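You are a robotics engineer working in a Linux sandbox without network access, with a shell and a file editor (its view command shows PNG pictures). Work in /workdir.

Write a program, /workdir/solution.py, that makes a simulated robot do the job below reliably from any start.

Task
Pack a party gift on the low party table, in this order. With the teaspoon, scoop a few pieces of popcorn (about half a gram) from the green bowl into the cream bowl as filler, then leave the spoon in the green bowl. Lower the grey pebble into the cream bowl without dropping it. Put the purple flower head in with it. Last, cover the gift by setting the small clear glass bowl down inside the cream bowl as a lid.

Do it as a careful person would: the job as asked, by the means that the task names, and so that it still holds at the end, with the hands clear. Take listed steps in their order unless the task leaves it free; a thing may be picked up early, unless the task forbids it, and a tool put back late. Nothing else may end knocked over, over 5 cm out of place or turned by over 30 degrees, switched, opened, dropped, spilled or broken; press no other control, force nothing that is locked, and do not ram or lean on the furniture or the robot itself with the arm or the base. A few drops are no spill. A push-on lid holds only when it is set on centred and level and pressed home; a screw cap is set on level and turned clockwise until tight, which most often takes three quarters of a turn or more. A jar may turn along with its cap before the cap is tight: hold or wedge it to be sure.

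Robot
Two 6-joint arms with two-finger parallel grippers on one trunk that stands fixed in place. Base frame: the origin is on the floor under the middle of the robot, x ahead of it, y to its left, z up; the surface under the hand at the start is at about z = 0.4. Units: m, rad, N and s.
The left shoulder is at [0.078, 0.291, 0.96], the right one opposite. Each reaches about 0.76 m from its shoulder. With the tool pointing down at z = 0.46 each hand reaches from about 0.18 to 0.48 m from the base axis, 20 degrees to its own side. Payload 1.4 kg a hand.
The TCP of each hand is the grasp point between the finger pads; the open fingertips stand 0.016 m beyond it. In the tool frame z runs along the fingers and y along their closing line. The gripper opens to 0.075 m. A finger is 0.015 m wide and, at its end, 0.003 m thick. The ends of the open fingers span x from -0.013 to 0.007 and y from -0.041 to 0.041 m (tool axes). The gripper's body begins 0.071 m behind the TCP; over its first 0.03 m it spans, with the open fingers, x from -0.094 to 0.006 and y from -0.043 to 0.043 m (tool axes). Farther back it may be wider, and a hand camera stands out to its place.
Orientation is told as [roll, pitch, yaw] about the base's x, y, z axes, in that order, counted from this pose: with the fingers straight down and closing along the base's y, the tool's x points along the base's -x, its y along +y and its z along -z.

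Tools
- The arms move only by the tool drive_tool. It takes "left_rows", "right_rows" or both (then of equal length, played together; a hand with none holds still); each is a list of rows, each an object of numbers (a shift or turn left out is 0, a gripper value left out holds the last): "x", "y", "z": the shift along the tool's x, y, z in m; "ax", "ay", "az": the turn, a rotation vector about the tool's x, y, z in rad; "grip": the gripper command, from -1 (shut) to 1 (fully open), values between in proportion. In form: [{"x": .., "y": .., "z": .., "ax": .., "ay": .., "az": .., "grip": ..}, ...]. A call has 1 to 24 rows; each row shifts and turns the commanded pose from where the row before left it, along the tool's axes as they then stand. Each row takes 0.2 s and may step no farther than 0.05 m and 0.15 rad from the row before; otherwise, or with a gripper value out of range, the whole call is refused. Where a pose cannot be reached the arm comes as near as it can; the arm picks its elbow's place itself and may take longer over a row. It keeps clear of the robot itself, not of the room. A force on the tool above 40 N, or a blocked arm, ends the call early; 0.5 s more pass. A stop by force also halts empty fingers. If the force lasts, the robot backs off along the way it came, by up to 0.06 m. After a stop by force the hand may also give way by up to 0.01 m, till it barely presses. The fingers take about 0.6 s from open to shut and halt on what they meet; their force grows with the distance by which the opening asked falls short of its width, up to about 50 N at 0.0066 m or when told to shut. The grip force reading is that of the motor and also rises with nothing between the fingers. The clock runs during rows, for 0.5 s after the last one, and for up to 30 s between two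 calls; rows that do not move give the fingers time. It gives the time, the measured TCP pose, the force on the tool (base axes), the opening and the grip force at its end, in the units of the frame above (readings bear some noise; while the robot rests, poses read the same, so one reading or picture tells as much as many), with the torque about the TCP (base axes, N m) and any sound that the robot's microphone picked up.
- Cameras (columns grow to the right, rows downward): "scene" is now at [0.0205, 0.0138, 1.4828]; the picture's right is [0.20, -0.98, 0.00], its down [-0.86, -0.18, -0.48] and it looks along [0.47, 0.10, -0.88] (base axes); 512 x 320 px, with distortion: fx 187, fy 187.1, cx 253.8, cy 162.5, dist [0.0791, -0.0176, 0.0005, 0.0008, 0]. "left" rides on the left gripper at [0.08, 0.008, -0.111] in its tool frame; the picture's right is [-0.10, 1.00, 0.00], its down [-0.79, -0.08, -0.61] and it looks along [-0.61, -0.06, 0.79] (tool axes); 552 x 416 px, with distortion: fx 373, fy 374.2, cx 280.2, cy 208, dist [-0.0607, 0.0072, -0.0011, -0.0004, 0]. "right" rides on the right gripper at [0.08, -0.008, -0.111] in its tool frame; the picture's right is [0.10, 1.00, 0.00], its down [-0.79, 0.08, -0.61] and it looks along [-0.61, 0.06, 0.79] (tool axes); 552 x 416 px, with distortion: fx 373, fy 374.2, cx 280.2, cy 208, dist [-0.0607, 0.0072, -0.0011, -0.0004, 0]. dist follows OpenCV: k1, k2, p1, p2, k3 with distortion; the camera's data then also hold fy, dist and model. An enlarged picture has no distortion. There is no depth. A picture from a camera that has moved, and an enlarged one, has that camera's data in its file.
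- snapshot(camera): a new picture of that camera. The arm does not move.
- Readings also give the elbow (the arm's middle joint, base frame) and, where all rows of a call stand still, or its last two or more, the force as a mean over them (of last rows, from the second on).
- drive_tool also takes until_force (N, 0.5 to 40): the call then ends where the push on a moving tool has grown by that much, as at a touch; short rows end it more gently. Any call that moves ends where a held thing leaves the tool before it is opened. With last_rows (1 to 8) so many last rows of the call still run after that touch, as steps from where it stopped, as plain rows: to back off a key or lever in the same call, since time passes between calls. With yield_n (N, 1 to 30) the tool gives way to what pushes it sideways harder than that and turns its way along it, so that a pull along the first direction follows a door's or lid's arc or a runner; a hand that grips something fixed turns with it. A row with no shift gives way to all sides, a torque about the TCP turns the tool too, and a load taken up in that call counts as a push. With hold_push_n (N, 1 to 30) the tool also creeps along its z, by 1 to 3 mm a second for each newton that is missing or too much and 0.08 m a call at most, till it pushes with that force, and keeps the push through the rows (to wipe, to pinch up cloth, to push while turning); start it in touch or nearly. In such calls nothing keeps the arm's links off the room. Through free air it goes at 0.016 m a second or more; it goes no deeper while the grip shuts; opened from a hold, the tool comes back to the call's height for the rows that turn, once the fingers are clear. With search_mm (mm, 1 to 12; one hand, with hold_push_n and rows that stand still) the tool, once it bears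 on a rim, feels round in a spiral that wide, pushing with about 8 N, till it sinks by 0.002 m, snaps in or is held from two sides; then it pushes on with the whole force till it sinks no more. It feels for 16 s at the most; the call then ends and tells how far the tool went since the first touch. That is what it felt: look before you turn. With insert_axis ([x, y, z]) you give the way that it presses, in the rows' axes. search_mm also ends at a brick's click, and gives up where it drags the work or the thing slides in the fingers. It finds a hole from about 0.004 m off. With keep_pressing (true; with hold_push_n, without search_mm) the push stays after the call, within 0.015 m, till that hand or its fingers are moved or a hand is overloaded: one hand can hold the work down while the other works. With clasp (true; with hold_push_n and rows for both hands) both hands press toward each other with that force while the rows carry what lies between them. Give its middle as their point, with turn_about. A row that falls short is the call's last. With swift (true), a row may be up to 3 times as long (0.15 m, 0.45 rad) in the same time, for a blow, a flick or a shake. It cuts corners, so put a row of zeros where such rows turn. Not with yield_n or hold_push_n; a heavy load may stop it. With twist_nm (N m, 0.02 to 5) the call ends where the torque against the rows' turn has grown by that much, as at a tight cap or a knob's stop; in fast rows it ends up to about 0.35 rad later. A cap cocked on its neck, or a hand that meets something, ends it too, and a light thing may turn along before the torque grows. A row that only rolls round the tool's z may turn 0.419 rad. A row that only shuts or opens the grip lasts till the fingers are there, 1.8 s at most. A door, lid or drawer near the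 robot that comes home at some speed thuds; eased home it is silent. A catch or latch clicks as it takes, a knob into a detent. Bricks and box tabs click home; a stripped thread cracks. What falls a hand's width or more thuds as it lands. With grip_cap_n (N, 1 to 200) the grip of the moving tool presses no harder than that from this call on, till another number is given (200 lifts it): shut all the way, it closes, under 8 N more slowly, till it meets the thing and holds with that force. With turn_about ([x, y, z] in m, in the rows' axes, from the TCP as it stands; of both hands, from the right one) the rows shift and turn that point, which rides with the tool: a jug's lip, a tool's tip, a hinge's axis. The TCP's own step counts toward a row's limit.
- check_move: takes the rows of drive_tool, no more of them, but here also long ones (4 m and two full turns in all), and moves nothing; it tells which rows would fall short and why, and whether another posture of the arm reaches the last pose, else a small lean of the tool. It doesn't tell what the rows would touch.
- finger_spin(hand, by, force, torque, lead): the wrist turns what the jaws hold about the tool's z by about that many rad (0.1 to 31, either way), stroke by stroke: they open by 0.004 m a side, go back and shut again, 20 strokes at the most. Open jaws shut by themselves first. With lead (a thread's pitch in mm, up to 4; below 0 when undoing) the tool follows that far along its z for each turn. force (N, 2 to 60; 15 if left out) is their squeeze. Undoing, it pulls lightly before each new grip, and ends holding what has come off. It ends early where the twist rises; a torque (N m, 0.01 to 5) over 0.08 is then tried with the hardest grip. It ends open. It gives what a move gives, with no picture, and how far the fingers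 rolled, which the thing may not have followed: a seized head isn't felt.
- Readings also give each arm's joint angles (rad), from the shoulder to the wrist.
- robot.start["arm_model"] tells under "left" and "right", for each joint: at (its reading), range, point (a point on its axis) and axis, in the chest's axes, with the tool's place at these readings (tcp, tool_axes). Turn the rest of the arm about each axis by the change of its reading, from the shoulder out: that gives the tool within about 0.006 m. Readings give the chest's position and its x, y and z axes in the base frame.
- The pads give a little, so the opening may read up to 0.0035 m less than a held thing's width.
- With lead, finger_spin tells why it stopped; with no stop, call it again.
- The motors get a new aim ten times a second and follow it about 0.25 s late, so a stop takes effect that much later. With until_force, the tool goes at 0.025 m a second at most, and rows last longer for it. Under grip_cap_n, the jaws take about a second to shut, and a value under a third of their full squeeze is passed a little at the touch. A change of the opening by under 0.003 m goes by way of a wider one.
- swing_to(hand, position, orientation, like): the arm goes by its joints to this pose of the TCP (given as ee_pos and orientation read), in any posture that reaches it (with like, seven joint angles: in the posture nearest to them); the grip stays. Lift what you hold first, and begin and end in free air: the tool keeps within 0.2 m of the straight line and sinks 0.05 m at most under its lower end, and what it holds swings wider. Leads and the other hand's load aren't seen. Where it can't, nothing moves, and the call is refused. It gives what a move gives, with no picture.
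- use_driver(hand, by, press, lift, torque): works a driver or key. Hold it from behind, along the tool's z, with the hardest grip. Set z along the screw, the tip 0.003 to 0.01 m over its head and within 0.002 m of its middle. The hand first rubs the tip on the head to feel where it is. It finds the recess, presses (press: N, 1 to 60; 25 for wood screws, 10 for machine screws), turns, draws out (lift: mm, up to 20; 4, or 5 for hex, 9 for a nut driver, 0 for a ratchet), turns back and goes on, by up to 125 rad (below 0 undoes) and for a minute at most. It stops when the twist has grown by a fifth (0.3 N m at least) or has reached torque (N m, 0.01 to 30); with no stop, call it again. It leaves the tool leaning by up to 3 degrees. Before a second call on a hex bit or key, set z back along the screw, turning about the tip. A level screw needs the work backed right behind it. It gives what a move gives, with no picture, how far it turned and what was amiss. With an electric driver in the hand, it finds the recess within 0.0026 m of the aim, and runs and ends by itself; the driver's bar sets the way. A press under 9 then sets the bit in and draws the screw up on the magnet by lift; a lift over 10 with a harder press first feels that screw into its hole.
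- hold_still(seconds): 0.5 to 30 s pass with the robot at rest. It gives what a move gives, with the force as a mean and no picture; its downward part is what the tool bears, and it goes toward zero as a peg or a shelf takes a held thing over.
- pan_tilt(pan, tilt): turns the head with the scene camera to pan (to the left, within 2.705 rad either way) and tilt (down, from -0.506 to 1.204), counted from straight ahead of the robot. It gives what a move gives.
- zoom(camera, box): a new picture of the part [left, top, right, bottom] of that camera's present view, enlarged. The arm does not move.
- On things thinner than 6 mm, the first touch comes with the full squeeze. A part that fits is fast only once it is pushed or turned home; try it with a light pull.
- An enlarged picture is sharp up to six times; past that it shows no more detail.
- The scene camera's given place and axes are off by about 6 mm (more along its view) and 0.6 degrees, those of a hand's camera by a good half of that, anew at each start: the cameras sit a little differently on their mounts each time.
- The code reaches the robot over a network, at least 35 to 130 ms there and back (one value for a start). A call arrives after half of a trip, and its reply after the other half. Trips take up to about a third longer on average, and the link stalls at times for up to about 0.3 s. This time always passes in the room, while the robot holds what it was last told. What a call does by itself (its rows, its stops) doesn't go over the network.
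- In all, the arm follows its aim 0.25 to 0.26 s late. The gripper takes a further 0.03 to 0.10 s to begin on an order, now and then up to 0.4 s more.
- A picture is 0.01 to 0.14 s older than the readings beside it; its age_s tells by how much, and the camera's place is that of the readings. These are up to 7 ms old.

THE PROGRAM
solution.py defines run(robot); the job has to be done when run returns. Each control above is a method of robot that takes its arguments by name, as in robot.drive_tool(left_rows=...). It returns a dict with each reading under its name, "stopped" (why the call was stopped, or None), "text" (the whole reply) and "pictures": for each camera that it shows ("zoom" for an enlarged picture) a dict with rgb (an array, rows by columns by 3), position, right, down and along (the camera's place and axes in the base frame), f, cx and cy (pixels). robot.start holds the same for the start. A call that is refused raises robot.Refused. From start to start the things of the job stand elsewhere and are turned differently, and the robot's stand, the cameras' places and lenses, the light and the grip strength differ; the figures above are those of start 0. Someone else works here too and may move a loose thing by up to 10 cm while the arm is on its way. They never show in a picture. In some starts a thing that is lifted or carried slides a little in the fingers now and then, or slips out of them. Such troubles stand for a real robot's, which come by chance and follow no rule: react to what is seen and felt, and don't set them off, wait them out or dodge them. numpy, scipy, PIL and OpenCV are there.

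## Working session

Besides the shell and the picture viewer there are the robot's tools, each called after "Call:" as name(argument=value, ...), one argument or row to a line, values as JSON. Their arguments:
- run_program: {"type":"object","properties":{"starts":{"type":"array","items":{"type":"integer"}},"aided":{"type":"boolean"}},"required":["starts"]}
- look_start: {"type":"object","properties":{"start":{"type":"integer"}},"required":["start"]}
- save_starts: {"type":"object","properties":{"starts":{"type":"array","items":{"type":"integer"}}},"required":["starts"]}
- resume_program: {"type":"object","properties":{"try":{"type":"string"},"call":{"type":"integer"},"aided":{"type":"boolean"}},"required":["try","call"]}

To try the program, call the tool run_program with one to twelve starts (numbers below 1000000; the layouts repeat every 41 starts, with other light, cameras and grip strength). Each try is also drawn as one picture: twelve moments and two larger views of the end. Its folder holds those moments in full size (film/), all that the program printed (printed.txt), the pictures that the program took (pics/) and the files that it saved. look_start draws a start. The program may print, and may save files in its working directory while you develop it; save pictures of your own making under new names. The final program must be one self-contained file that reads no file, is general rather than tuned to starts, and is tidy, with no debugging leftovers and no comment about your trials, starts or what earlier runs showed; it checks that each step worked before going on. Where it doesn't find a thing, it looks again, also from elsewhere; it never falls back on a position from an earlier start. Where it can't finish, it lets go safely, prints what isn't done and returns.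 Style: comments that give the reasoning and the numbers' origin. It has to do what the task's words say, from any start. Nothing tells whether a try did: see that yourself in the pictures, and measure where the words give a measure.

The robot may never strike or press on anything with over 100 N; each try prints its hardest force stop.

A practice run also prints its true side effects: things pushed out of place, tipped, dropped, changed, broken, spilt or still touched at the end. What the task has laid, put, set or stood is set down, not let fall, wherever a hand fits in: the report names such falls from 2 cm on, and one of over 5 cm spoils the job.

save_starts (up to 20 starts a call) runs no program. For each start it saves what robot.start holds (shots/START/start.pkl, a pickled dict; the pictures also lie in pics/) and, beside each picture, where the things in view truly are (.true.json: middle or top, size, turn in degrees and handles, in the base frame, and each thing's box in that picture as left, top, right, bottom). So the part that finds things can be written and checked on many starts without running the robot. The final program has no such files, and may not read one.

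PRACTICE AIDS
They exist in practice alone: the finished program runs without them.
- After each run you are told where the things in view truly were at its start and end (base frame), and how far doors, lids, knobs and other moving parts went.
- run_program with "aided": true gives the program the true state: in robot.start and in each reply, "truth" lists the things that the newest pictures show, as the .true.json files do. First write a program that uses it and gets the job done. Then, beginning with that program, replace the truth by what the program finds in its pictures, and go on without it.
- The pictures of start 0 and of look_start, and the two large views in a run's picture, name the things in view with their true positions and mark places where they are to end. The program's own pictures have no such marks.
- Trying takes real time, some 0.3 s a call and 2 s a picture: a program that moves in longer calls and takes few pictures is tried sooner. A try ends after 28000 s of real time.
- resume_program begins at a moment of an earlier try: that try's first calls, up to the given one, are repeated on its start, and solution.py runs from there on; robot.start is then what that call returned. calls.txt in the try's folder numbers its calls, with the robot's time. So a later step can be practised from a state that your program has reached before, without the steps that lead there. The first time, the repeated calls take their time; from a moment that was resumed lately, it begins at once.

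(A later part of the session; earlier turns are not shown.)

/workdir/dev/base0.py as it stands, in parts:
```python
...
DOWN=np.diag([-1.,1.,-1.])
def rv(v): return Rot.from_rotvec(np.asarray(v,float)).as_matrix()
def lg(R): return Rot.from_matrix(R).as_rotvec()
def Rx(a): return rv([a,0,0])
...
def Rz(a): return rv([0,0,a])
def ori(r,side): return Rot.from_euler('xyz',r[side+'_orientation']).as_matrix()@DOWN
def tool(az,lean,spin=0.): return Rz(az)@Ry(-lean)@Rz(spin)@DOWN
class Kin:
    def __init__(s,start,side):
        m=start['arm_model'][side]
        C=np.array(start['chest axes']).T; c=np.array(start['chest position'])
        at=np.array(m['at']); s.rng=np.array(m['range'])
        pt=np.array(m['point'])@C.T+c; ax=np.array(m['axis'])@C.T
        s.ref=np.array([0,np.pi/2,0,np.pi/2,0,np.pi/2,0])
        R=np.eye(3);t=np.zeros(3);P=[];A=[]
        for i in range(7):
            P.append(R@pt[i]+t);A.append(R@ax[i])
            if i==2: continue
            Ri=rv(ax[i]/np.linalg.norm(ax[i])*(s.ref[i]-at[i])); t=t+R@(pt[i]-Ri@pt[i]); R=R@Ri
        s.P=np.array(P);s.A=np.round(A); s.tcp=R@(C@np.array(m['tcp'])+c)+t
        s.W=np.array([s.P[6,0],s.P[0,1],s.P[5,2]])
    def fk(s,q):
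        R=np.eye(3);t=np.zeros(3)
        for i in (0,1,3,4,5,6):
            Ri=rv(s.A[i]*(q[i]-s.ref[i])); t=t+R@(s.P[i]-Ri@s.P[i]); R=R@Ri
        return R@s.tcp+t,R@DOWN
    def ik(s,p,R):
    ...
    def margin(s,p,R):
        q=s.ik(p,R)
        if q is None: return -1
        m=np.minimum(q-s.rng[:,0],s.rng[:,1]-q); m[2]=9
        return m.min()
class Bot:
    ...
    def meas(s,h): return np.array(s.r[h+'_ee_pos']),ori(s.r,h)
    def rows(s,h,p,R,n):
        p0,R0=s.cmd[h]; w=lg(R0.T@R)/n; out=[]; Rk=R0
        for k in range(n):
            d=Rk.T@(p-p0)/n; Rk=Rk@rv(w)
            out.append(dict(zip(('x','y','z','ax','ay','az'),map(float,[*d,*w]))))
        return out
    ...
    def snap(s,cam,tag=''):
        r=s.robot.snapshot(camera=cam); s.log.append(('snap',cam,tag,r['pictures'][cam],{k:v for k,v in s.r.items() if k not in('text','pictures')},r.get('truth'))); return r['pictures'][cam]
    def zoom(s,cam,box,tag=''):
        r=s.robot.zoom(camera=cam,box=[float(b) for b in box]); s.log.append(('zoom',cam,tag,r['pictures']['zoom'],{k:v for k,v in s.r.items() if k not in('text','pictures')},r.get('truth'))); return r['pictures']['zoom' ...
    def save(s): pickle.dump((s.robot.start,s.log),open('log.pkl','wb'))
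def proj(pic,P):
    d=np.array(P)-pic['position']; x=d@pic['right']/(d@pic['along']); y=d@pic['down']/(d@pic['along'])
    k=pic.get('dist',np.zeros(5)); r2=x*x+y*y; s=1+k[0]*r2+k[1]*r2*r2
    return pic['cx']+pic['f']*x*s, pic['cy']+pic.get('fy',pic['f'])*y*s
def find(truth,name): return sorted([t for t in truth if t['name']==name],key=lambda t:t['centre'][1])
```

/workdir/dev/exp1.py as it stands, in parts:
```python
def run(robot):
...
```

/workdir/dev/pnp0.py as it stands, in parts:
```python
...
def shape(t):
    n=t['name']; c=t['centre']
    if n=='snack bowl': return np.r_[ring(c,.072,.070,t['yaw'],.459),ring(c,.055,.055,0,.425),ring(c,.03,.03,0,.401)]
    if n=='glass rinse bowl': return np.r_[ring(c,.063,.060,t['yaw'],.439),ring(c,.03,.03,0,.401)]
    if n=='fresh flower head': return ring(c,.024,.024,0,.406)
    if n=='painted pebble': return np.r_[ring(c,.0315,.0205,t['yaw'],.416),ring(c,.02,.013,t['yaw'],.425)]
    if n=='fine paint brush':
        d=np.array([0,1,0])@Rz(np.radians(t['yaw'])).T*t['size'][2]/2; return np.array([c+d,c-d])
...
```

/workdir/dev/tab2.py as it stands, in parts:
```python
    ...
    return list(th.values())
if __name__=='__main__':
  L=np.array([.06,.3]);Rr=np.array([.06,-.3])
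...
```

View /tmp/m.png

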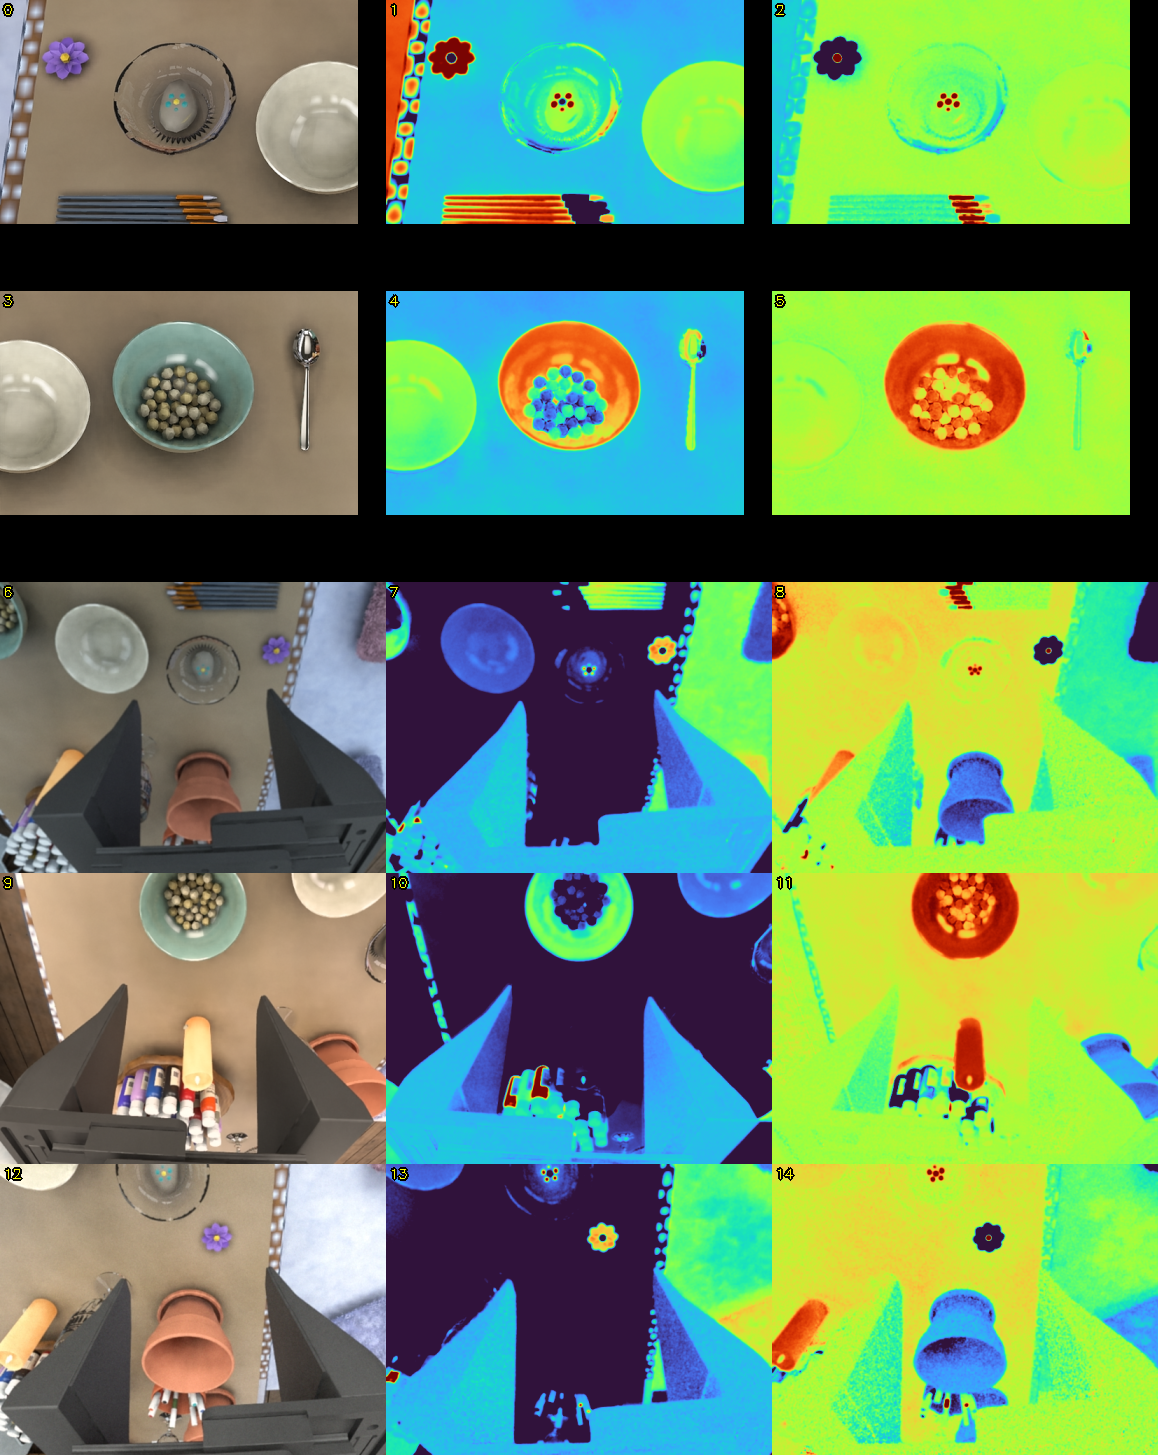

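```bash
cd /workdir; cat > dev/ba.py <<'E'
import sys,json; sys.path.insert(0,'dev')
from base0 import *; import cv2
from scipy.optimize import least_squares
from scipy.ndimage import map_coordinates
np.set_printoptions(precision=1,suppress=True,linewidth=170)
class View:
    def __init__(s,pic):
        rgb=pic['rgb']; s.f=pic['f']; s.c=np.array([pic['cx'],pic['cy']])
        if 'dist' in pic:
            K=np.array([[pic['f'],0,pic['cx']],[0,pic['fy'],pic['cy']],[0,0,1]]); K2=K.copy(); K2[1,1]=s.f
            rgb=cv2.undistort(rgb,K,np.array(pic['dist']),None,K2)
        s.rgb=rgb; s.p=np.array(pic['position']); s.R=Rot.from_matrix(np.array([pic['right'],pic['down'],pic['along']]).T).as_matrix()
        L=np.log(cv2.GaussianBlur(rgb.astype(np.float32),(0,0),0.7)+4)
        s.a=L[...,2]-L[...,0]; s.l=L[...,1]
        ok=s.l>np.percentile(s.l,45); h,e=np.histogram(s.a[ok],100,(-1,.3)); s.a0=e[h.argmax()]+.006; s.l0=np.median(s.l[ok&(abs(s.a-s.a0)<.03)])
    def px(s,P,p=None,R=None):
        d=(P-(s.p if p is None else p))@(s.R if R is None else R); return d[...,:2]/d[...,2:]*s.f+s.c
A=np.linspace(0,2*np.pi,120,endpoint=False); N=np.c_[np.cos(A),np.sin(A)]
ZS=np.array([0.001,.01,.02,.03,.04,.05,.057])
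SH0=np.r_[.028,.042,.052,.059,.065,.069,.071,.069,np.zeros(10)]
def bowl(t,sh):
    m=1+(sh[8]*np.cos(2*A)+sh[9]*np.sin(2*A)+sh[10]*np.cos(3*A)+sh[11]*np.sin(3*A)+sh[16]*np.cos(A)+sh[17]*np.sin(A))/.07
    dz=sh[12]*np.cos(A)+sh[13]*np.sin(A)+sh[14]*np.cos(2*A)+sh[15]*np.sin(2*A)
    P=np.concatenate([np.c_[N*(r*m)[:,None],z+dz*z/.06] for r,z in zip(sh[:8],np.r_[ZS,.0595])])
    return P@Rz(np.radians(t['yaw'])).T+[t['centre'][0],t['centre'][1],.4]
def edges(v,U,W):
    i=(U@N.T).argmax(0); q=U[i]; ts=np.arange(-W-4,W+4.1,.5)
    S=q[:,None]+ts[None,:,None]*N[:,None]
    a=map_coordinates(v.a,[S[...,1],S[...,0]],order=1,cval=np.nan)-v.a0; l=map_coordinates(v.l,[S[...,1],S[...,0]],order=1,cval=np.nan)-v.l0
    g=a[:,5:-11]-a[:,11:-5]; ok=(abs(a[:,16:])<.09)&(l[:,:-16]>-.45)&(a[:,:-16]>.1)&(l[:,16:]>-.8)
    g=np.nan_to_num(g)*ok; j=g.argmax(1); k=np.arange(len(j))
    w=np.maximum(g-.6*g.max(1,keepdims=True),0)*(abs(np.arange(g.shape[1])-j[:,None])<5); t=(w*ts[8:-8]).sum(1)/(w.sum(1)+1e-9)
    good=g[k,j]>.05
    return good,(q*N).sum(1)+t,q+t[:,None]*N
def pose(v,x,o): R=rv(x[:3]); return o+R@(v.p-o)+x[3:],R@v.R
def fit(v,o,bowls,x=None):
    Ws=(30,15,8,4,3) if x is None else (4,3); x=np.zeros(6) if x is None else x
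    for W in Ws:
        E=[edges(v,v.px(B,*pose(v,x,o)),W) for B in bowls]
        def res(x):
            return np.concatenate([((v.px(B,*pose(v,x,o))@N[e[0]].T).max(0)-e[1][e[0]]) for B,e in zip(bowls,E)]+[x[:3]/.05,x[3:]/.015])
        f=least_squares(res,x,loss='cauchy',f_scale=max(.5,W/8),x_scale=.01); x=f.x
    return x,E,f
if __name__=='__main__':
    D=[]
    for run in('005_start0','005_start2','005_start5'):
        st,log=pickle.load(open(f'runs/{run}/log.pkl','rb')); T=find(st['truth'],'snack bowl')
        for l in log:
            if (l[0]=='snap' and l[1]!='scene') or (l[0]=='zoom' and len([d for d in D if d['run']==run])<2):
                v=View(l[3]); o=np.array(l[4][l[1]+'_ee_pos']) if l[1]!='scene' else v.p
                D.append(dict(run=run,cam=l[1],v=v,o=o,T=T,r=l[4],tag=l[2],x=None))
    sh=SH0.copy()
    for it in range(3):
        for d in D:
            d['x'],d['E'],f=fit(d['v'],d['o'],[bowl(t,sh) for t in d['T']],d['x']); d['rms']=np.median(abs(f.fun))*1.5; d['n']=[e[0].sum() for e in d['E']]
            d['cov']=np.linalg.inv(f.jac.T@f.jac)
        G=[d for d in D if min(d['n'])>25 and d['rms']<1.6]
        H=np.eye(18)/.003**2; g=H@(SH0-sh)
        for d in G:
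            def res(z):
                return np.concatenate([((d['v'].px(bowl(t,z[6:]),*pose(d['v'],z[:6],d['o']))@N[e[0]].T).max(0)-e[1][e[0]]) for t,e in zip(d['T'],d['E'])]+[z[:3]/.05,z[3:6]/.015])
            z=np.r_[d['x'],sh]; r=res(z); J=np.array([(res(z+np.eye(24)[i]*1e-4)-r)/1e-4 for i in range(24)]).T
            w=1/(1+r**2); Hh=J.T@(J*w[:,None]); gg=-J.T@(r*w); K=Hh[6:,:6]@np.linalg.inv(Hh[:6,:6])
            H+=Hh[6:,6:]-K@Hh[:6,6:]; g+=gg[6:]-K@gg[:6]
        sh=sh+np.linalg.solve(H,g); print(len(G),np.median([d['rms'] for d in G]),sh*1e3)
    for d in D: d['x'],d['E'],f=fit(d['v'],d['o'],[bowl(t,sh) for t in d['T']],d['x']); d['rms']=np.median(abs(f.fun))*1.5; d['cov']=np.linalg.inv(f.jac.T@f.jac)
    pickle.dump((sh,[{k:v for k,v in d.items() if k not in('v','E')} for d in D]),open('/tmp/ba.pkl','wb'))
    for d in D[:46]: print(d['cam'][0],d['tag'][:1],np.degrees(d['x'][:3]),d['x'][3:]*1e3,'%.2f'%d['rms'],*d['n'],np.degrees(np.sqrt(np.diag(d['cov']))[:3]))
E
time python3 dev/ba.py
```

```text
94 0.4114912922166809 [28.  44.1 53.4 59.2 64.8 69.2 71.6 69.5 -0.  -0.  -0.  -0.1 -0.1  0.  -0.1 -0.  -0.4  0.2]
101 0.36066582578965267 [28.  45.6 54.2 59.2 64.7 69.2 72.  69.8 -0.  -0.  -0.  -0.1 -0.1 -0.  -0.   0.  -0.6  0.1]
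100 0.3138089618698303 [28.  46.4 54.6 59.  64.6 69.2 72.2 70.   0.  -0.  -0.  -0.  -0.1 -0.1  0.   0.1 -0.4 -0. ]
s  [-0.9  0.3  0.3] [3.6 6.1 5.4] 0.28 120 86 [0.3 0.3 0.2]
s  [-0.9  0.1  0.3] [1.  7.  2.5] 0.25 91 120 [0.4 0.3 0.2]
r  [-1.2  0.1 -1.6] [ 3.3 -2.6 -4.3] 0.22 59 98 [0.3 0.5 0.1]
r  [-0.5  0.4 -1.4] [ 6.3 -5.6 -5.3] 0.26 111 81 [0.1 0.3 0.1]
r  [-0.5  0.3 -1.4] [ 5.6 -6.1 -4.9] 0.20 79 51 [0.1 0.2 0.1]
r s [-0.6  0.1 -1.2] [ 4.5 -4.5 -5.2] 0.17 71 54 [0.1 0.2 0.1]
r s [-0.5  0.1 -1.4] [ 7.1 -5.3 -5.1] 0.26 79 56 [0.1 0.3 0.1]
r s [-0.6  0.3 -1.4] [ 5.4 -6.4 -5.2] 0.22 75 50 [0.1 0.3 0.1]
r s [-0.5  0.  -1.2] [ 5.7 -4.1 -5. ] 0.21 79 49 [0.2 0.3 0.1]
r  [-0.8  0.8 -1.5] [ 0.8 -2.1 -2.5] 0.25 38 70 [0.5 0.6 0.1]
r  [-1.   0.2 -1.5] [ 3.5 -8.8 -5.4] 0.31 85 95 [0.1 0.2 0.1]
r  [-0.4  1.2 -1.5] [-1.8 -1.  -4.9] 0.24 52 95 [0.3 0.4 0.1]
r  [ 0.4  1.6 -1. ] [ 1.7  0.2 -4.7] 0.25 61 45 [0.2 0.4 0.1]
r  [-0.4  1.3 -1.2] [ 1.4 -0.1 -2. ] 0.30 53 44 [0.3 0.3 0.1]
r  [-2.   0.5 -0.2] [-2.5 -2.4 -2.5] 0.39 92 0 [0.6 0.5 2.5]
r s [-1.6  0.4 -0.1] [-2.3 -2.3 -1.1] 0.49 88 0 [0.7 0.5 2.5]
r s [-1.2  0.   0.4] [ 1.1 -1.9 -1.2] 0.48 100 0 [0.7 0.4 2.7]
r s [-1.3  0.4  0.2] [-0.7 -2.2 -0.8] 0.58 93 0 [0.7 0.5 2.5]
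r s [-1.3  0.3  0. ] [-1.8 -1.4 -1.8] 0.49 91 0 [0.6 0.4 2.5]
r  [-1.   0.1 -1.8] [ 3.9 -5.4 -5.1] 0.26 63 97 [0.1 0.3 0.1]
r  [-5.1 -4.9 -0.8] [-16.   13.8   4. ] 0.97 54 78 [0.4 0.7 0.2]
r  [-0.9  0.7 -1.4] [-0.8 -0.7 -2.9] 0.20 65 48 [0.5 0.6 0.1]
r  [ 0.1  2.  -1.2] [ 2.5 -1.  -2.8] 0.33 54 37 [0.2 0.3 0.1]
r  [ -4.4 -12.   -1.9] [-34.6   9.8  -4.4] 1.20 56 74 [0.7 0.7 0.2]
l  [-1.6  1.9  5.2] [-3.9  1.4 -4.4] 0.28 25 78 [0.3 0.4 0.3]
l  [-1.8  2.4  4.3] [ 0.4  1.2 -2.7] 0.27 42 87 [0.3 0.5 0.2]
l  [-1.4  1.6  5.2] [-2.5  1.8 -2.9] 0.28 23 92 [0.3 0.4 0.1]
l s [-1.4  1.6  4.9] [-4.   0.3 -2.9] 0.29 23 94 [0.3 0.4 0.1]
l s [-1.2  1.9  5.2] [-2.6  2.3 -3. ] 0.26 30 87 [0.3 0.5 0.1]
l s [-1.2  1.6  4.8] [-3.7  0.3 -3.4] 0.25 19 88 [0.3 0.5 0.1]
l s [-1.4  1.6  5.1] [-2.5  2.5 -3.5] 0.29 34 93 [0.2 0.4 0.1]
l  [-0.7  2.   4.6] [ 1.6  0.3 -1.9] 0.31 16 117 [0.3 0.4 0.2]
l  [-0.5  3.   5.1] [-6.3  9.8 -5.7] 0.28 68 50 [0.3 0.5 0.1]
l  [0. 0. 0.] [0. 0. 0.] 0.00 0 0 [2.9 2.9 2.9]
l  [-0.9  1.9  5. ] [-5.5  1.6 -2.8] 0.20 45 78 [0.2 0.3 0.1]
l  [-0.6  6.4  3.4] [6.  1.8 7.6] 0.38 3 79 [0.7 0.8 0.9]
l  [-0.1  1.5  6.3] [-6.7  3.  -2.4] 0.32 30 105 [0.2 0.3 0.2]
l s [0.1 1.7 6.3] [-8.1  1.  -1.6] 0.30 30 104 [0.2 0.3 0.4]
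l s [0.1 1.6 6.6] [-8.3  2.9 -3.4] 0.24 27 98 [0.2 0.3 0.3]
l s [0.1 1.5 6.2] [-8.4  0.6 -2.9] 0.27 27 98 [0.2 0.3 0.3]
l s [-0.   1.6  6.5] [-6.7  3.2 -2.2] 0.32 35 105 [0.2 0.3 0.3]
l  [1.  0.7 5.3] [-9.7  5.2 -4.1] 0.48 50 83 [0.5 0.8 0.1]
l  [-0.8  2.   5. ] [-1.5  3.9 -4. ] 0.32 53 103 [0.3 0.4 0.2]
l  [-0.4  1.2  0.2] [ 7.8  5.9 -2. ] 0.21 0 116 [0.3 0.3 2.4]
l  [-1.8  2.1  4.6] [-2.5  0.7 -4.5] 0.31 43 85 [0.2 0.5 0.2]
l  [-0.2  0.   5.3] [-0.7  3.4 -3.5] 0.25 21 105 [0.3 0.4 0.3]
real	0m43.912s
user	0m42.968s
sys	0m1.236s
```

```bash
cd /workdir; cat > dev/ba2.py <<'E'
import sys; sys.path.insert(0,'dev')
from base0 import *
from scipy.optimize import least_squares
np.set_printoptions(precision=1,suppress=True,linewidth=170)
sh,D=pickle.load(open('/tmp/ba.pkl','rb'))
J=[0,1,3,4,5,6]
def jac(k,q):
    p,R=k.fk(q); out=[]
    for i in J:
        q2=q.copy(); q2[i]+=1e-5; p2,R2=k.fk(q2); out.append(np.r_[lg(R2@R.T),p2-p]/1e-5)
    return np.array(out).T
for run in('005_start0','005_start2','005_start5'):
  st,log=pickle.load(open(f'runs/{run}/log.pkl','rb'))
  for h in('right','left'):
    k=Kin(st,h); G=[d for d in D if d['run']==run and d['cam']==h and d['rms']<.6 and min(d['n'])>20 and abs(d['x'][3:]).max()<.025]
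    for model in('const','joint','joint+cam','joint+cam+back'):
        Ms=[];ys=[];Ws=[]
        for d in G:
            q=np.array(d['r'][h+'_joint angles']); Jm=jac(k,q); p,R=k.fk(q)
            gl=[l for l in log if l[0]=='go' and l[1]['time_s']==d['r']['time_s']][0]; qc=k.ik(*gl[2][h])
            c=R@np.array([.08,0,-.111]); C=np.zeros((6,6)); C[:3,:3]=R; C[3:,3:]=R; C[3:,:3]=np.cross(c,R.T).T
            if model=='const': M=np.eye(6); pr=[.05]*3+[.01]*3
            elif model=='joint': M=Jm; pr=[.05]*6
            elif model=='joint+cam': M=np.c_[Jm,C]; pr=[.05]*6+[.004]*3+[.002]*3
            else: M=np.c_[Jm,C,Jm*np.clip((qc-q)[J]/.004,-1,1)]; pr=[.05]*6+[.004]*3+[.002]*3+[.01]*6
            Ms.append(M);ys.append(d['x']);Ws.append(np.linalg.inv(d['cov']*.5+np.diag([.003**2]*3+[.001**2]*3)))
        H=sum(M.T@W@M for M,W in zip(Ms,Ws))+np.diag(1/np.array(pr)**2); z=np.linalg.solve(H,sum(M.T@W@y for M,W,y in zip(Ms,Ws,ys)))
        r=np.array([y-M@z for M,y in zip(Ms,ys)]); chi=np.mean([e@W@e for e,W in zip(r,Ws)])
        print(run[-1],h[0],len(G),model.ljust(15),'chi %.1f'%chi,np.degrees(r[:,:3].std(0)),r[:,3:].std(0)*1e3,np.degrees(z[:6]) if model!='const' else '',np.round(np.degrees(z[12:]),2).tolist() if len(z)>12 else '')
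E
python3 dev/ba2.py
```

```text
0 r 15 const           chi 24.1 [0.4 0.6 0.2] [2.5 2.6 1.1]  
0 r 15 joint           chi 25.6 [0.3 0.4 0.2] [2.2 3.4 1.3] [-0.6  1.  -1.3  1.1  0.4  0.7] 
0 r 15 joint+cam       chi 5.8 [0.2 0.3 0.2] [1.3 1.2 1.1] [-0.5  0.5 -0.7  1.3  0.4  0.8] 
0 r 15 joint+cam+back  chi 5.3 [0.2 0.3 0.2] [1.1 1.1 1. ] [-0.5  0.4 -0.6  1.2  0.4  0.8] [0.02, -0.03, -0.12, -0.26, 0.08, 0.03]
0 l 17 const           chi 36.5 [0.8 0.6 0.7] [2.9 2.2 1. ]  
0 l 17 joint           chi 10.2 [0.3 0.3 0.5] [1.9 1.4 0.9] [-0.7  0.6 -0.5  1.1 -0.6  5. ] 
0 l 17 joint+cam       chi 7.3 [0.1 0.3 0.5] [1.6 1.2 1. ] [-0.8  0.3  0.1  0.6 -0.3  4.8] 
0 l 17 joint+cam+back  chi 5.8 [0.2 0.3 0.5] [1.6 0.9 1. ] [-0.8  0.5 -0.1  0.7 -0.3  4.8] [-0.17, -0.07, -0.06, -0.07, -0.16, 0.02]
2 r 21 const           chi 24.0 [0.6 0.4 0.2] [1.6 3.4 1.7]  
2 r 21 joint           chi 15.9 [0.6 0.3 0.2] [1.1 3.1 1.5] [-1.1  1.7 -2.3  3.2 -0.4 -1.7] 
2 r 21 joint+cam       chi 9.8 [0.5 0.3 0.2] [1.3 2.5 1. ] [-1.1  0.3 -0.6  2.7 -0.3 -1.7] 
2 r 21 joint+cam+back  chi 7.6 [0.5 0.3 0.2] [1.1 2.5 0.8] [-1.1  0.6 -0.9  2.7 -0.4 -1.7] [-0.1, -0.06, 0.0, -0.02, 0.23, -0.01]
2 l 18 const           chi 20.1 [0.7 0.2 0.3] [1.8 1.6 2.1]  
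2 l 18 joint           chi 10.4 [0.2 0.5 0.2] [2.2 1.4 1.5] [-1.5  1.7 -3.   4.2 -0.7 -3.1] 
2 l 18 joint+cam       chi 9.9 [0.2 0.4 0.2] [2.3 1.4 1.5] [-1.4  2.  -3.3  4.3 -0.7 -3. ] 
2 l 18 joint+cam+back  chi 8.2 [0.2 0.4 0.2] [2.1 1.3 1.5] [-1.5  2.1 -3.4  4.3 -0.7 -3.1] [-0.18, -0.07, -0.03, -0.07, -0.03, -0.04]
5 r 18 const           chi 52.5 [0.9 0.7 0.2] [3.8 2.3 4.3]  
5 r 18 joint           chi 44.2 [0.7 0.6 0.2] [4.3 2.5 2.1] [ 0.8  0.5  0.6 -3.2  0.5 -1.7] 
5 r 18 joint+cam       chi 36.4 [0.6 0.6 0.2] [3.3 2.4 2.3] [ 0.5 -0.3  1.4 -3.3  0.4 -1.9] 
5 r 18 joint+cam+back  chi 34.7 [0.5 0.6 0.2] [3.2 2.5 2.2] [ 0.5 -0.   1.1 -3.2  0.4 -1.8] [-0.05, 0.09, 0.13, 0.24, 0.13, -0.07]
5 l 11 const           chi 18.2 [0.2 0.4 0.7] [3.6 1.7 1.3]  
5 l 11 joint           chi 19.3 [0.2 0.4 0.7] [3.9 2.2 1.2] [-1.7 -0.2  0.8 -1.6 -0.3 -1.7] 
5 l 11 joint+cam       chi 13.7 [0.2 0.4 0.7] [3.6 1.  0.8] [-1.  -0.6  1.2 -1.2 -0.4 -1. ] 
5 l 11 joint+cam+back  chi 11.0 [0.2 0.5 0.6] [3.5 1.2 0.7] [-1.1 -0.1  0.9 -1.2 -0.2 -1.2] [-0.25, -0.07, 0.19, 0.16, -0.11, 0.02]
```

```bash
cd /workdir; pip list 2>/dev/null | head -30; cat > /tmp/a.py <<'E'
import sys; sys.path.insert(0,'dev')
from base0 import *
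np.set_printoptions(precision=4,suppress=True,linewidth=170)
st=pickle.load(open('shots/0/start.pkl','rb')); k=Kin(st,'right')
for z,spin in ((0.413,0),(0.413,1.57),(0.44,1.57),(0.46,0),(0.50,0),(0.55,0)):
    out=[]
    for r in np.arange(.2,.6,.03):
        ok=[t for t in range(-60,80) if k.margin(np.array([.06+r,-.3,z]),tool(0,np.radians(t),spin))>0.01]
        out.append(f'{r:.2f}:'+(f'{ok[0]}..{ok[-1]}'+('*' if len(ok)!=ok[-1]-ok[0]+1 else '') if ok else '-'))
    print(z,spin,' '.join(out))
for s in range(0,40,7):
    st=pickle.load(open(f'shots/{s}/start.pkl','rb'))
    for h in('left','right'):
        p=st['pictures'][h]; R=ori(st,h); print(s,h[0],R.T@(p['position']-st[h+'_ee_pos']),R.T@p['along'],p['f'],p['cx'],p['cy'],p['rgb'].shape,end=' | ')
    p=st['pictures']['scene']; print(p['f'],p['rgb'].shape)
E
python3 /tmp/a.py
```

```text
0.413 0 0.20:-27..33 0.23:-24..38 0.26:-20..42 0.29:-16..46 0.32:-11..49 0.35:-5..52 0.38:0..54 0.41:6..55 0.44:13..55 0.47:21..53 0.50:33..48 0.53:- 0.56:- 0.59:-
0.413 1.57 0.20:-37..24 0.23:-33..28 0.26:-29..32 0.29:-25..36 0.32:-20..39 0.35:-15..41 0.38:-9..43 0.41:-3..43 0.44:5..43 0.47:13..41 0.50:30..30 0.53:- 0.56:- 0.59:-
0.44 1.57 0.20:-43..30 0.23:-40..34 0.26:-35..39 0.29:-31..42 0.32:-26..45 0.35:-20..48 0.38:-14..50 0.41:-8..52 0.44:-2..52 0.47:6..52 0.50:14..50 0.53:26..44 0.56:- 0.59:-
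0.46 0 0.20:-38..33 0.23:-34..36 0.26:-29..40 0.29:-25..45 0.32:-19..49 0.35:-14..53 0.38:-8..58 0.41:-2..63 0.44:5..68 0.47:11..69 0.50:19..68 0.53:27..66 0.56:38..61 0.59:-
0.5 0 0.20:-46..31 0.23:-41..35 0.26:-36..39 0.29:-31..43 0.32:-25..47 0.35:-19..52 0.38:-13..56 0.41:-7..60 0.44:0..65 0.47:7..71 0.50:14..77 0.53:21..78 0.56:29..76 0.59:39..71
0.55 0 0.20:-55..31 0.23:-50..35 0.26:-44..39 0.29:-37..43 0.32:-31..47 0.35:-24..51 0.38:-18..55 0.41:-11..59 0.44:-5..64 0.47:2..69 0.50:9..74 0.53:16..79 0.56:23..79 0.59:32..79
0 l [ 0.0799  0.0068 -0.11  ] [-0.6094 -0.0591  0.7907] 373.0 280.2 208.0 (416, 552, 3) | 0 r [ 0.079  -0.0081 -0.111 ] [-0.6095  0.0596  0.7906] 373.0 280.2 208.0 (416, 552, 3) | 187.0 (320, 512, 3)
7 l [ 0.0806  0.007  -0.1105] [-0.6096 -0.0598  0.7905] 373.0 280.2 208.0 (416, 552, 3) | 7 r [ 0.08   -0.0088 -0.111 ] [-0.6105  0.0606  0.7897] 373.0 280.2 208.0 (416, 552, 3) | 242.9 (320, 512, 3)
14 l [ 0.0823  0.0077 -0.1095] [-0.6084 -0.0613  0.7913] 373.0 280.2 208.0 (416, 552, 3) | 14 r [ 0.0811 -0.0089 -0.1108] [-0.6084  0.058   0.7915] 373.0 280.2 208.0 (416, 552, 3) | 201.9 (320, 512, 3)
21 l [ 0.0801  0.0087 -0.1101] [-0.6101 -0.0608  0.79  ] 373.0 280.2 208.0 (416, 552, 3) | 21 r [ 0.081  -0.0068 -0.111 ] [-0.6094  0.0593  0.7906] 373.0 280.2 208.0 (416, 552, 3) | 204.5 (320, 512, 3)
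28 l [ 0.0806  0.0087 -0.1103] [-0.6101 -0.0586  0.7901] 373.0 280.2 208.0 (416, 552, 3) | 28 r [ 0.0814 -0.0076 -0.1111] [-0.6107  0.0606  0.7894] 373.0 280.2 208.0 (416, 552, 3) | 215.8 (320, 512, 3)
35 l [ 0.0809  0.0081 -0.1102] [-0.6094 -0.0584  0.7907] 373.0 280.2 208.0 (416, 552, 3) | 35 r [ 0.0811 -0.0086 -0.1112] [-0.609   0.061   0.7908] 373.0 280.2 208.0 (416, 552, 3) | 201.5 (320, 512, 3)
```

```bash
cd /workdir && cat > dev/base1.py <<'E'
LOG=open('log.txt','w')
def say(*a): print(*a,file=LOG,flush=True)
np.set_printoptions(precision=4,suppress=True,linewidth=200)
class Bot2(Bot):
    def __init__(s,robot):
        super().__init__(robot)
        s.lag={h:np.array([[.005,.012,0,.004,.004,.006,.006]]*2)*[[-1],[1]] for h in s.kin}
    def q(s,h): return np.array(s.r[h+'_joint angles'])
    def mv(s,h,p,R,step=0.03,turn=0.12,grip=None,kw={},comp=True,learn=True):
        k=s.kin[h]; q0=s.q(h); p0,R0=k.fk(q0); p=np.array(p,float)
        n=max(1,int(np.ceil(np.linalg.norm(p-p0)/step)),int(np.ceil(np.linalg.norm(lg(R0.T@R))/turn)))
        off=k.ik(*s.cmd[h])-q0; rows=[]; pc,Rc=s.cmd[h]; qp=q0; lo,hi=s.lag[h]
        for i in range(1,n+1):
            q=k.ik(p0+(p-p0)*i/n,R0@rv(lg(R0.T@R)*i/n)); dq=q-qp; qp=q
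            if comp: off=np.where(dq>.0015,hi,np.where(dq<-.0015,lo,off-dq if n==1 else off))
            else: off=off*0
            pn,Rn=k.fk(q+off)
            rows.append(dict(zip(('x','y','z','ax','ay','az'),map(float,[*(Rc.T@(pn-pc)),*lg(Rc.T@Rn)])))); pc,Rc=pn,Rn
        if grip is not None: rows[0]['grip']=grip
        for i in range(0,n,24):
            s.r=s.robot.drive_tool(**{h+'_rows':rows[i:i+24]},**kw)
            if s.r['stopped']: say('STOP',s.r['stopped'],s.r['text'][:300]); break
        s.cmd[h]=(pc,Rc); qm=s.q(h); obs=q+off-qm
        if learn and not s.r['stopped']:
            moved=abs(qm-q0)>.003
            s.lag[h][1]=np.where(moved&(dq>.0015),.4*hi+.6*obs,hi); s.lag[h][0]=np.where(moved&(dq<-.0015),.4*lo+.6*obs,lo)
        pm,Rm=s.meas(h)
        say(h[0],'t',s.r['time_s'],'n',n,'to',p,'err',np.round((pm-p)*1000,1),'deg',np.round(np.degrees(lg(Rm@R.T)),1),'F',s.r[h+'_ft_force'],'obs',np.round(obs*1e3).astype(int))
        s.log.append(('go',{k:v for k,v in s.r.items() if k not in('text','pictures')},dict(s.cmd)))
    def zoom_at(s,cam,P,half,tag=''):
        pic=s.snap(cam,tag); u,v=proj(pic,P); H,W=pic['rgb'].shape[:2]; hv=half*H/W
        u=np.clip(u,half,W-half);v=np.clip(v,hv,H-hv); return s.zoom(cam,[u-half,v-hv,u+half,v+hv],tag)
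E
cat > dev/exp2.py <<'E'
def run(robot):
    b=Bot2(robot); T=robot.start['truth']; rad=np.radians
    green,cream=[np.array(t['centre']) for t in find(T,'snack bowl')]; glass=np.array(find(T,'glass rinse bowl')[0]['centre'])
    sp=np.array(find(T,'teaspoon')[0]['centre']); fl=np.array(find(T,'fresh flower head')[0]['centre'])
    b.r=robot.pan_tilt(pan=0.0,tilt=1.15)
    # side view of a gripper
    b.mv('left',[.33,.3,.72],tool(0,0)); b.mv('right',[.36,-.3,.72],tool(0,0))
    b.mv('right',[.40,-.15,.80],Rx(rad(70))@DOWN); b.zoom_at('scene',b.meas('right')[0]-b.meas('right')[1]@[0,0,.09],70,'grip')
    b.mv('right',[.36,-.35,.62],tool(0,0))
    b.mv('right',[.46,-.32,.55],tool(0,rad(-5)) if 0 else tool(0,rad(5))); b.zoom_at('right',sp,130,'spoon top')
    b.mv('right',[.36,-.30,.55],tool(0,rad(35))); b.mv('right',[.36,-.30,.435],tool(0,rad(38))); b.mv('right',[.36,-.30,.435],tool(0,rad(38))); b.zoom_at('right',sp,140,'spoon side')
    b.mv('right',[.36,-.27,.435],tool(0,rad(10)),grip=-1)
    for z in (.43,.426,.422,.418,.414,.410,.406,.402): b.mv('right',[.36,-.27,z],tool(0,rad(10)),learn=False)
    b.mv('right',[.36,-.27,.45],tool(0,rad(10)))
    say('until force'); b.mv('right',[.36,-.27,.39],tool(0,rad(10)),step=.005,kw={'until_force':4}); say(b.meas('right')[0])
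    b.r=robot.hold_still(seconds=1); say(b.meas('right')[0],b.r['right_ft_force'])
    b.cmd['right']=b.meas('right'); b.mv('right',[.36,-.27,.46],tool(0,rad(10)),comp=False,learn=False); b.mv('right',[.36,-.27,.44],tool(0,rad(10)),comp=False,learn=False)
    b.mv('right',[.36,-.27,.6],tool(0,rad(10)),grip=1); b.snap('right','open')
    for g in (.2,-.4,-1):
        b.r=robot.drive_tool(right_rows=[{'grip':g}]); b.snap('right','g'); say(g,b.r['time_s'],b.r['right_grip_width'],b.r['right_gripper_force'])
    # left
    b.mv('left',[.32,.25,.55],tool(-.1,rad(35))); b.mv('left',[.32,.25,.45],tool(-.1,rad(38))); b.mv('left',[.32,.25,.45],tool(-.1,rad(38))); b.zoom_at('left',glass,140,'glass side')
    b.mv('left',[.33,.25,.52],tool(-.1,rad(10))); b.mv('left',[.43,.24,.52],tool(-.1,rad(5))); b.zoom_at('left',glass,170,'glass top')
    b.mv('left',[.46,.34,.52],tool(0,rad(38))); b.mv('left',[.46,.34,.44],tool(0,rad(38))); b.zoom_at('left',fl,90,'flower side')
    b.mv('left',[.46,.34,.52],tool(0,rad(42)))
    k=b.kin['left']
    for q4 in (.60,.66,.70):
        q=np.array([.02,2.059,0,q4,-.41,np.pi/2,0]); b.mv('left',*k.fk(q),comp=False,learn=False); say(b.q('left'),b.meas('left')[0])
    for q2 in (2.08,2.10,2.059):
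        q=np.array([.02,q2,0,.66,-.41,np.pi/2,0]); b.mv('left',*k.fk(q),comp=False,learn=False); say(b.q('left'),b.meas('left')[0],b.r['text'][:100])
    b.snap('left','far')
    b.mv('left',[.46,.34,.55],tool(0,rad(30)),comp=False,learn=False); b.mv('left',[.46,.34,.53],tool(0,rad(30)),comp=False,learn=False)
    b.save()
E
cat dev/base0.py dev/base1.py dev/exp2.py > solution.py
```

```text
(no output)
```

Call:
run_program(
  starts=[13],
  aided=true,
)

```text
start 13: the program ran to its end; ended at 57 s after 60 calls; force stops 0; side effects: none; picture: runs/006_start13/film.png
truly, at the start (base frame, m): teaspoon middle [0.472, -0.313, 0.407], turned -79.0 degrees; snack bowl middle [0.33, -0.1, 0.431], turned -23.0 degrees; snack bowl middle [0.363, 0.084, 0.431], turned -89.0 degrees; painted pebble middle [0.441, 0.24, 0.416], turned 180.0 degrees; fresh flower head middle [0.552, 0.308, 0.406], turned 92.0 degrees; glass rinse bowl middle [0.44, 0.24, 0.42], turned 180.0 degrees; fine paint brush middle [0.342, 0.278, 0.403], turned 0.0 degrees; fine paint brush middle [0.335, 0.276, 0.403], turned 0.0 degrees; fine paint brush middle [0.328, 0.274, 0.403], turned 0.0 degrees; fine paint brush middle [0.321, 0.272, 0.403], turned -1.0 degrees; fine paint brush middle [0.313, 0.27, 0.403], turned -1.0 degrees; fine paint brush middle [0.306, 0.278, 0.403], turned -1.0 degrees; fine paint brush middle [0.299, 0.276, 0.403], turned -1.0 degrees; glass goblet middle [0.638, 0.099, 0.49], turned 100.0 degrees; large clay pot middle [0.717, 0.243, 0.476], turned 33.0 degrees; flameless candle middle [0.673, -0.066, 0.473], turned -30.0 degrees
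truly, at the end (base frame, m): teaspoon middle [0.472, -0.313, 0.407], turned -79.0 degrees; snack bowl middle [0.33, -0.1, 0.431], turned -23.0 degrees; snack bowl middle [0.363, 0.084, 0.431], turned -89.0 degrees; painted pebble middle [0.441, 0.24, 0.416], turned 180.0 degrees; fresh flower head middle [0.552, 0.308, 0.406], turned 92.0 degrees; glass rinse bowl middle [0.44, 0.24, 0.42], turned 180.0 degrees; fine paint brush middle [0.342, 0.278, 0.403], turned 0.0 degrees; fine paint brush middle [0.335, 0.276, 0.403], turned 0.0 degrees; fine paint brush middle [0.328, 0.274, 0.403], turned 0.0 degrees; fine paint brush middle [0.321, 0.272, 0.403], turned -1.0 degrees; fine paint brush middle [0.313, 0.27, 0.403], turned -1.0 degrees; fine paint brush middle [0.306, 0.278, 0.403], turned -1.0 degrees; fine paint brush middle [0.299, 0.276, 0.403], turned -1.0 degrees; large clay pot middle [0.719, 0.243, 0.476], turned 33.0 degrees; large clay saucer middle [0.717, 0.243, 0.411], turned -67.0 degrees; glass goblet middle [0.638, 0.099, 0.49], turned 100.0 degrees
truly, parts that move: candle switch slides from 0 (shut) to 9 (open) mm: 9 at the start, 9 to 9 on the way, 9 at the end; flip lid turns from 0 (shut) to 150 (open) degrees: -0 at the start, -0 to -0 on the way, -0 at the end
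```

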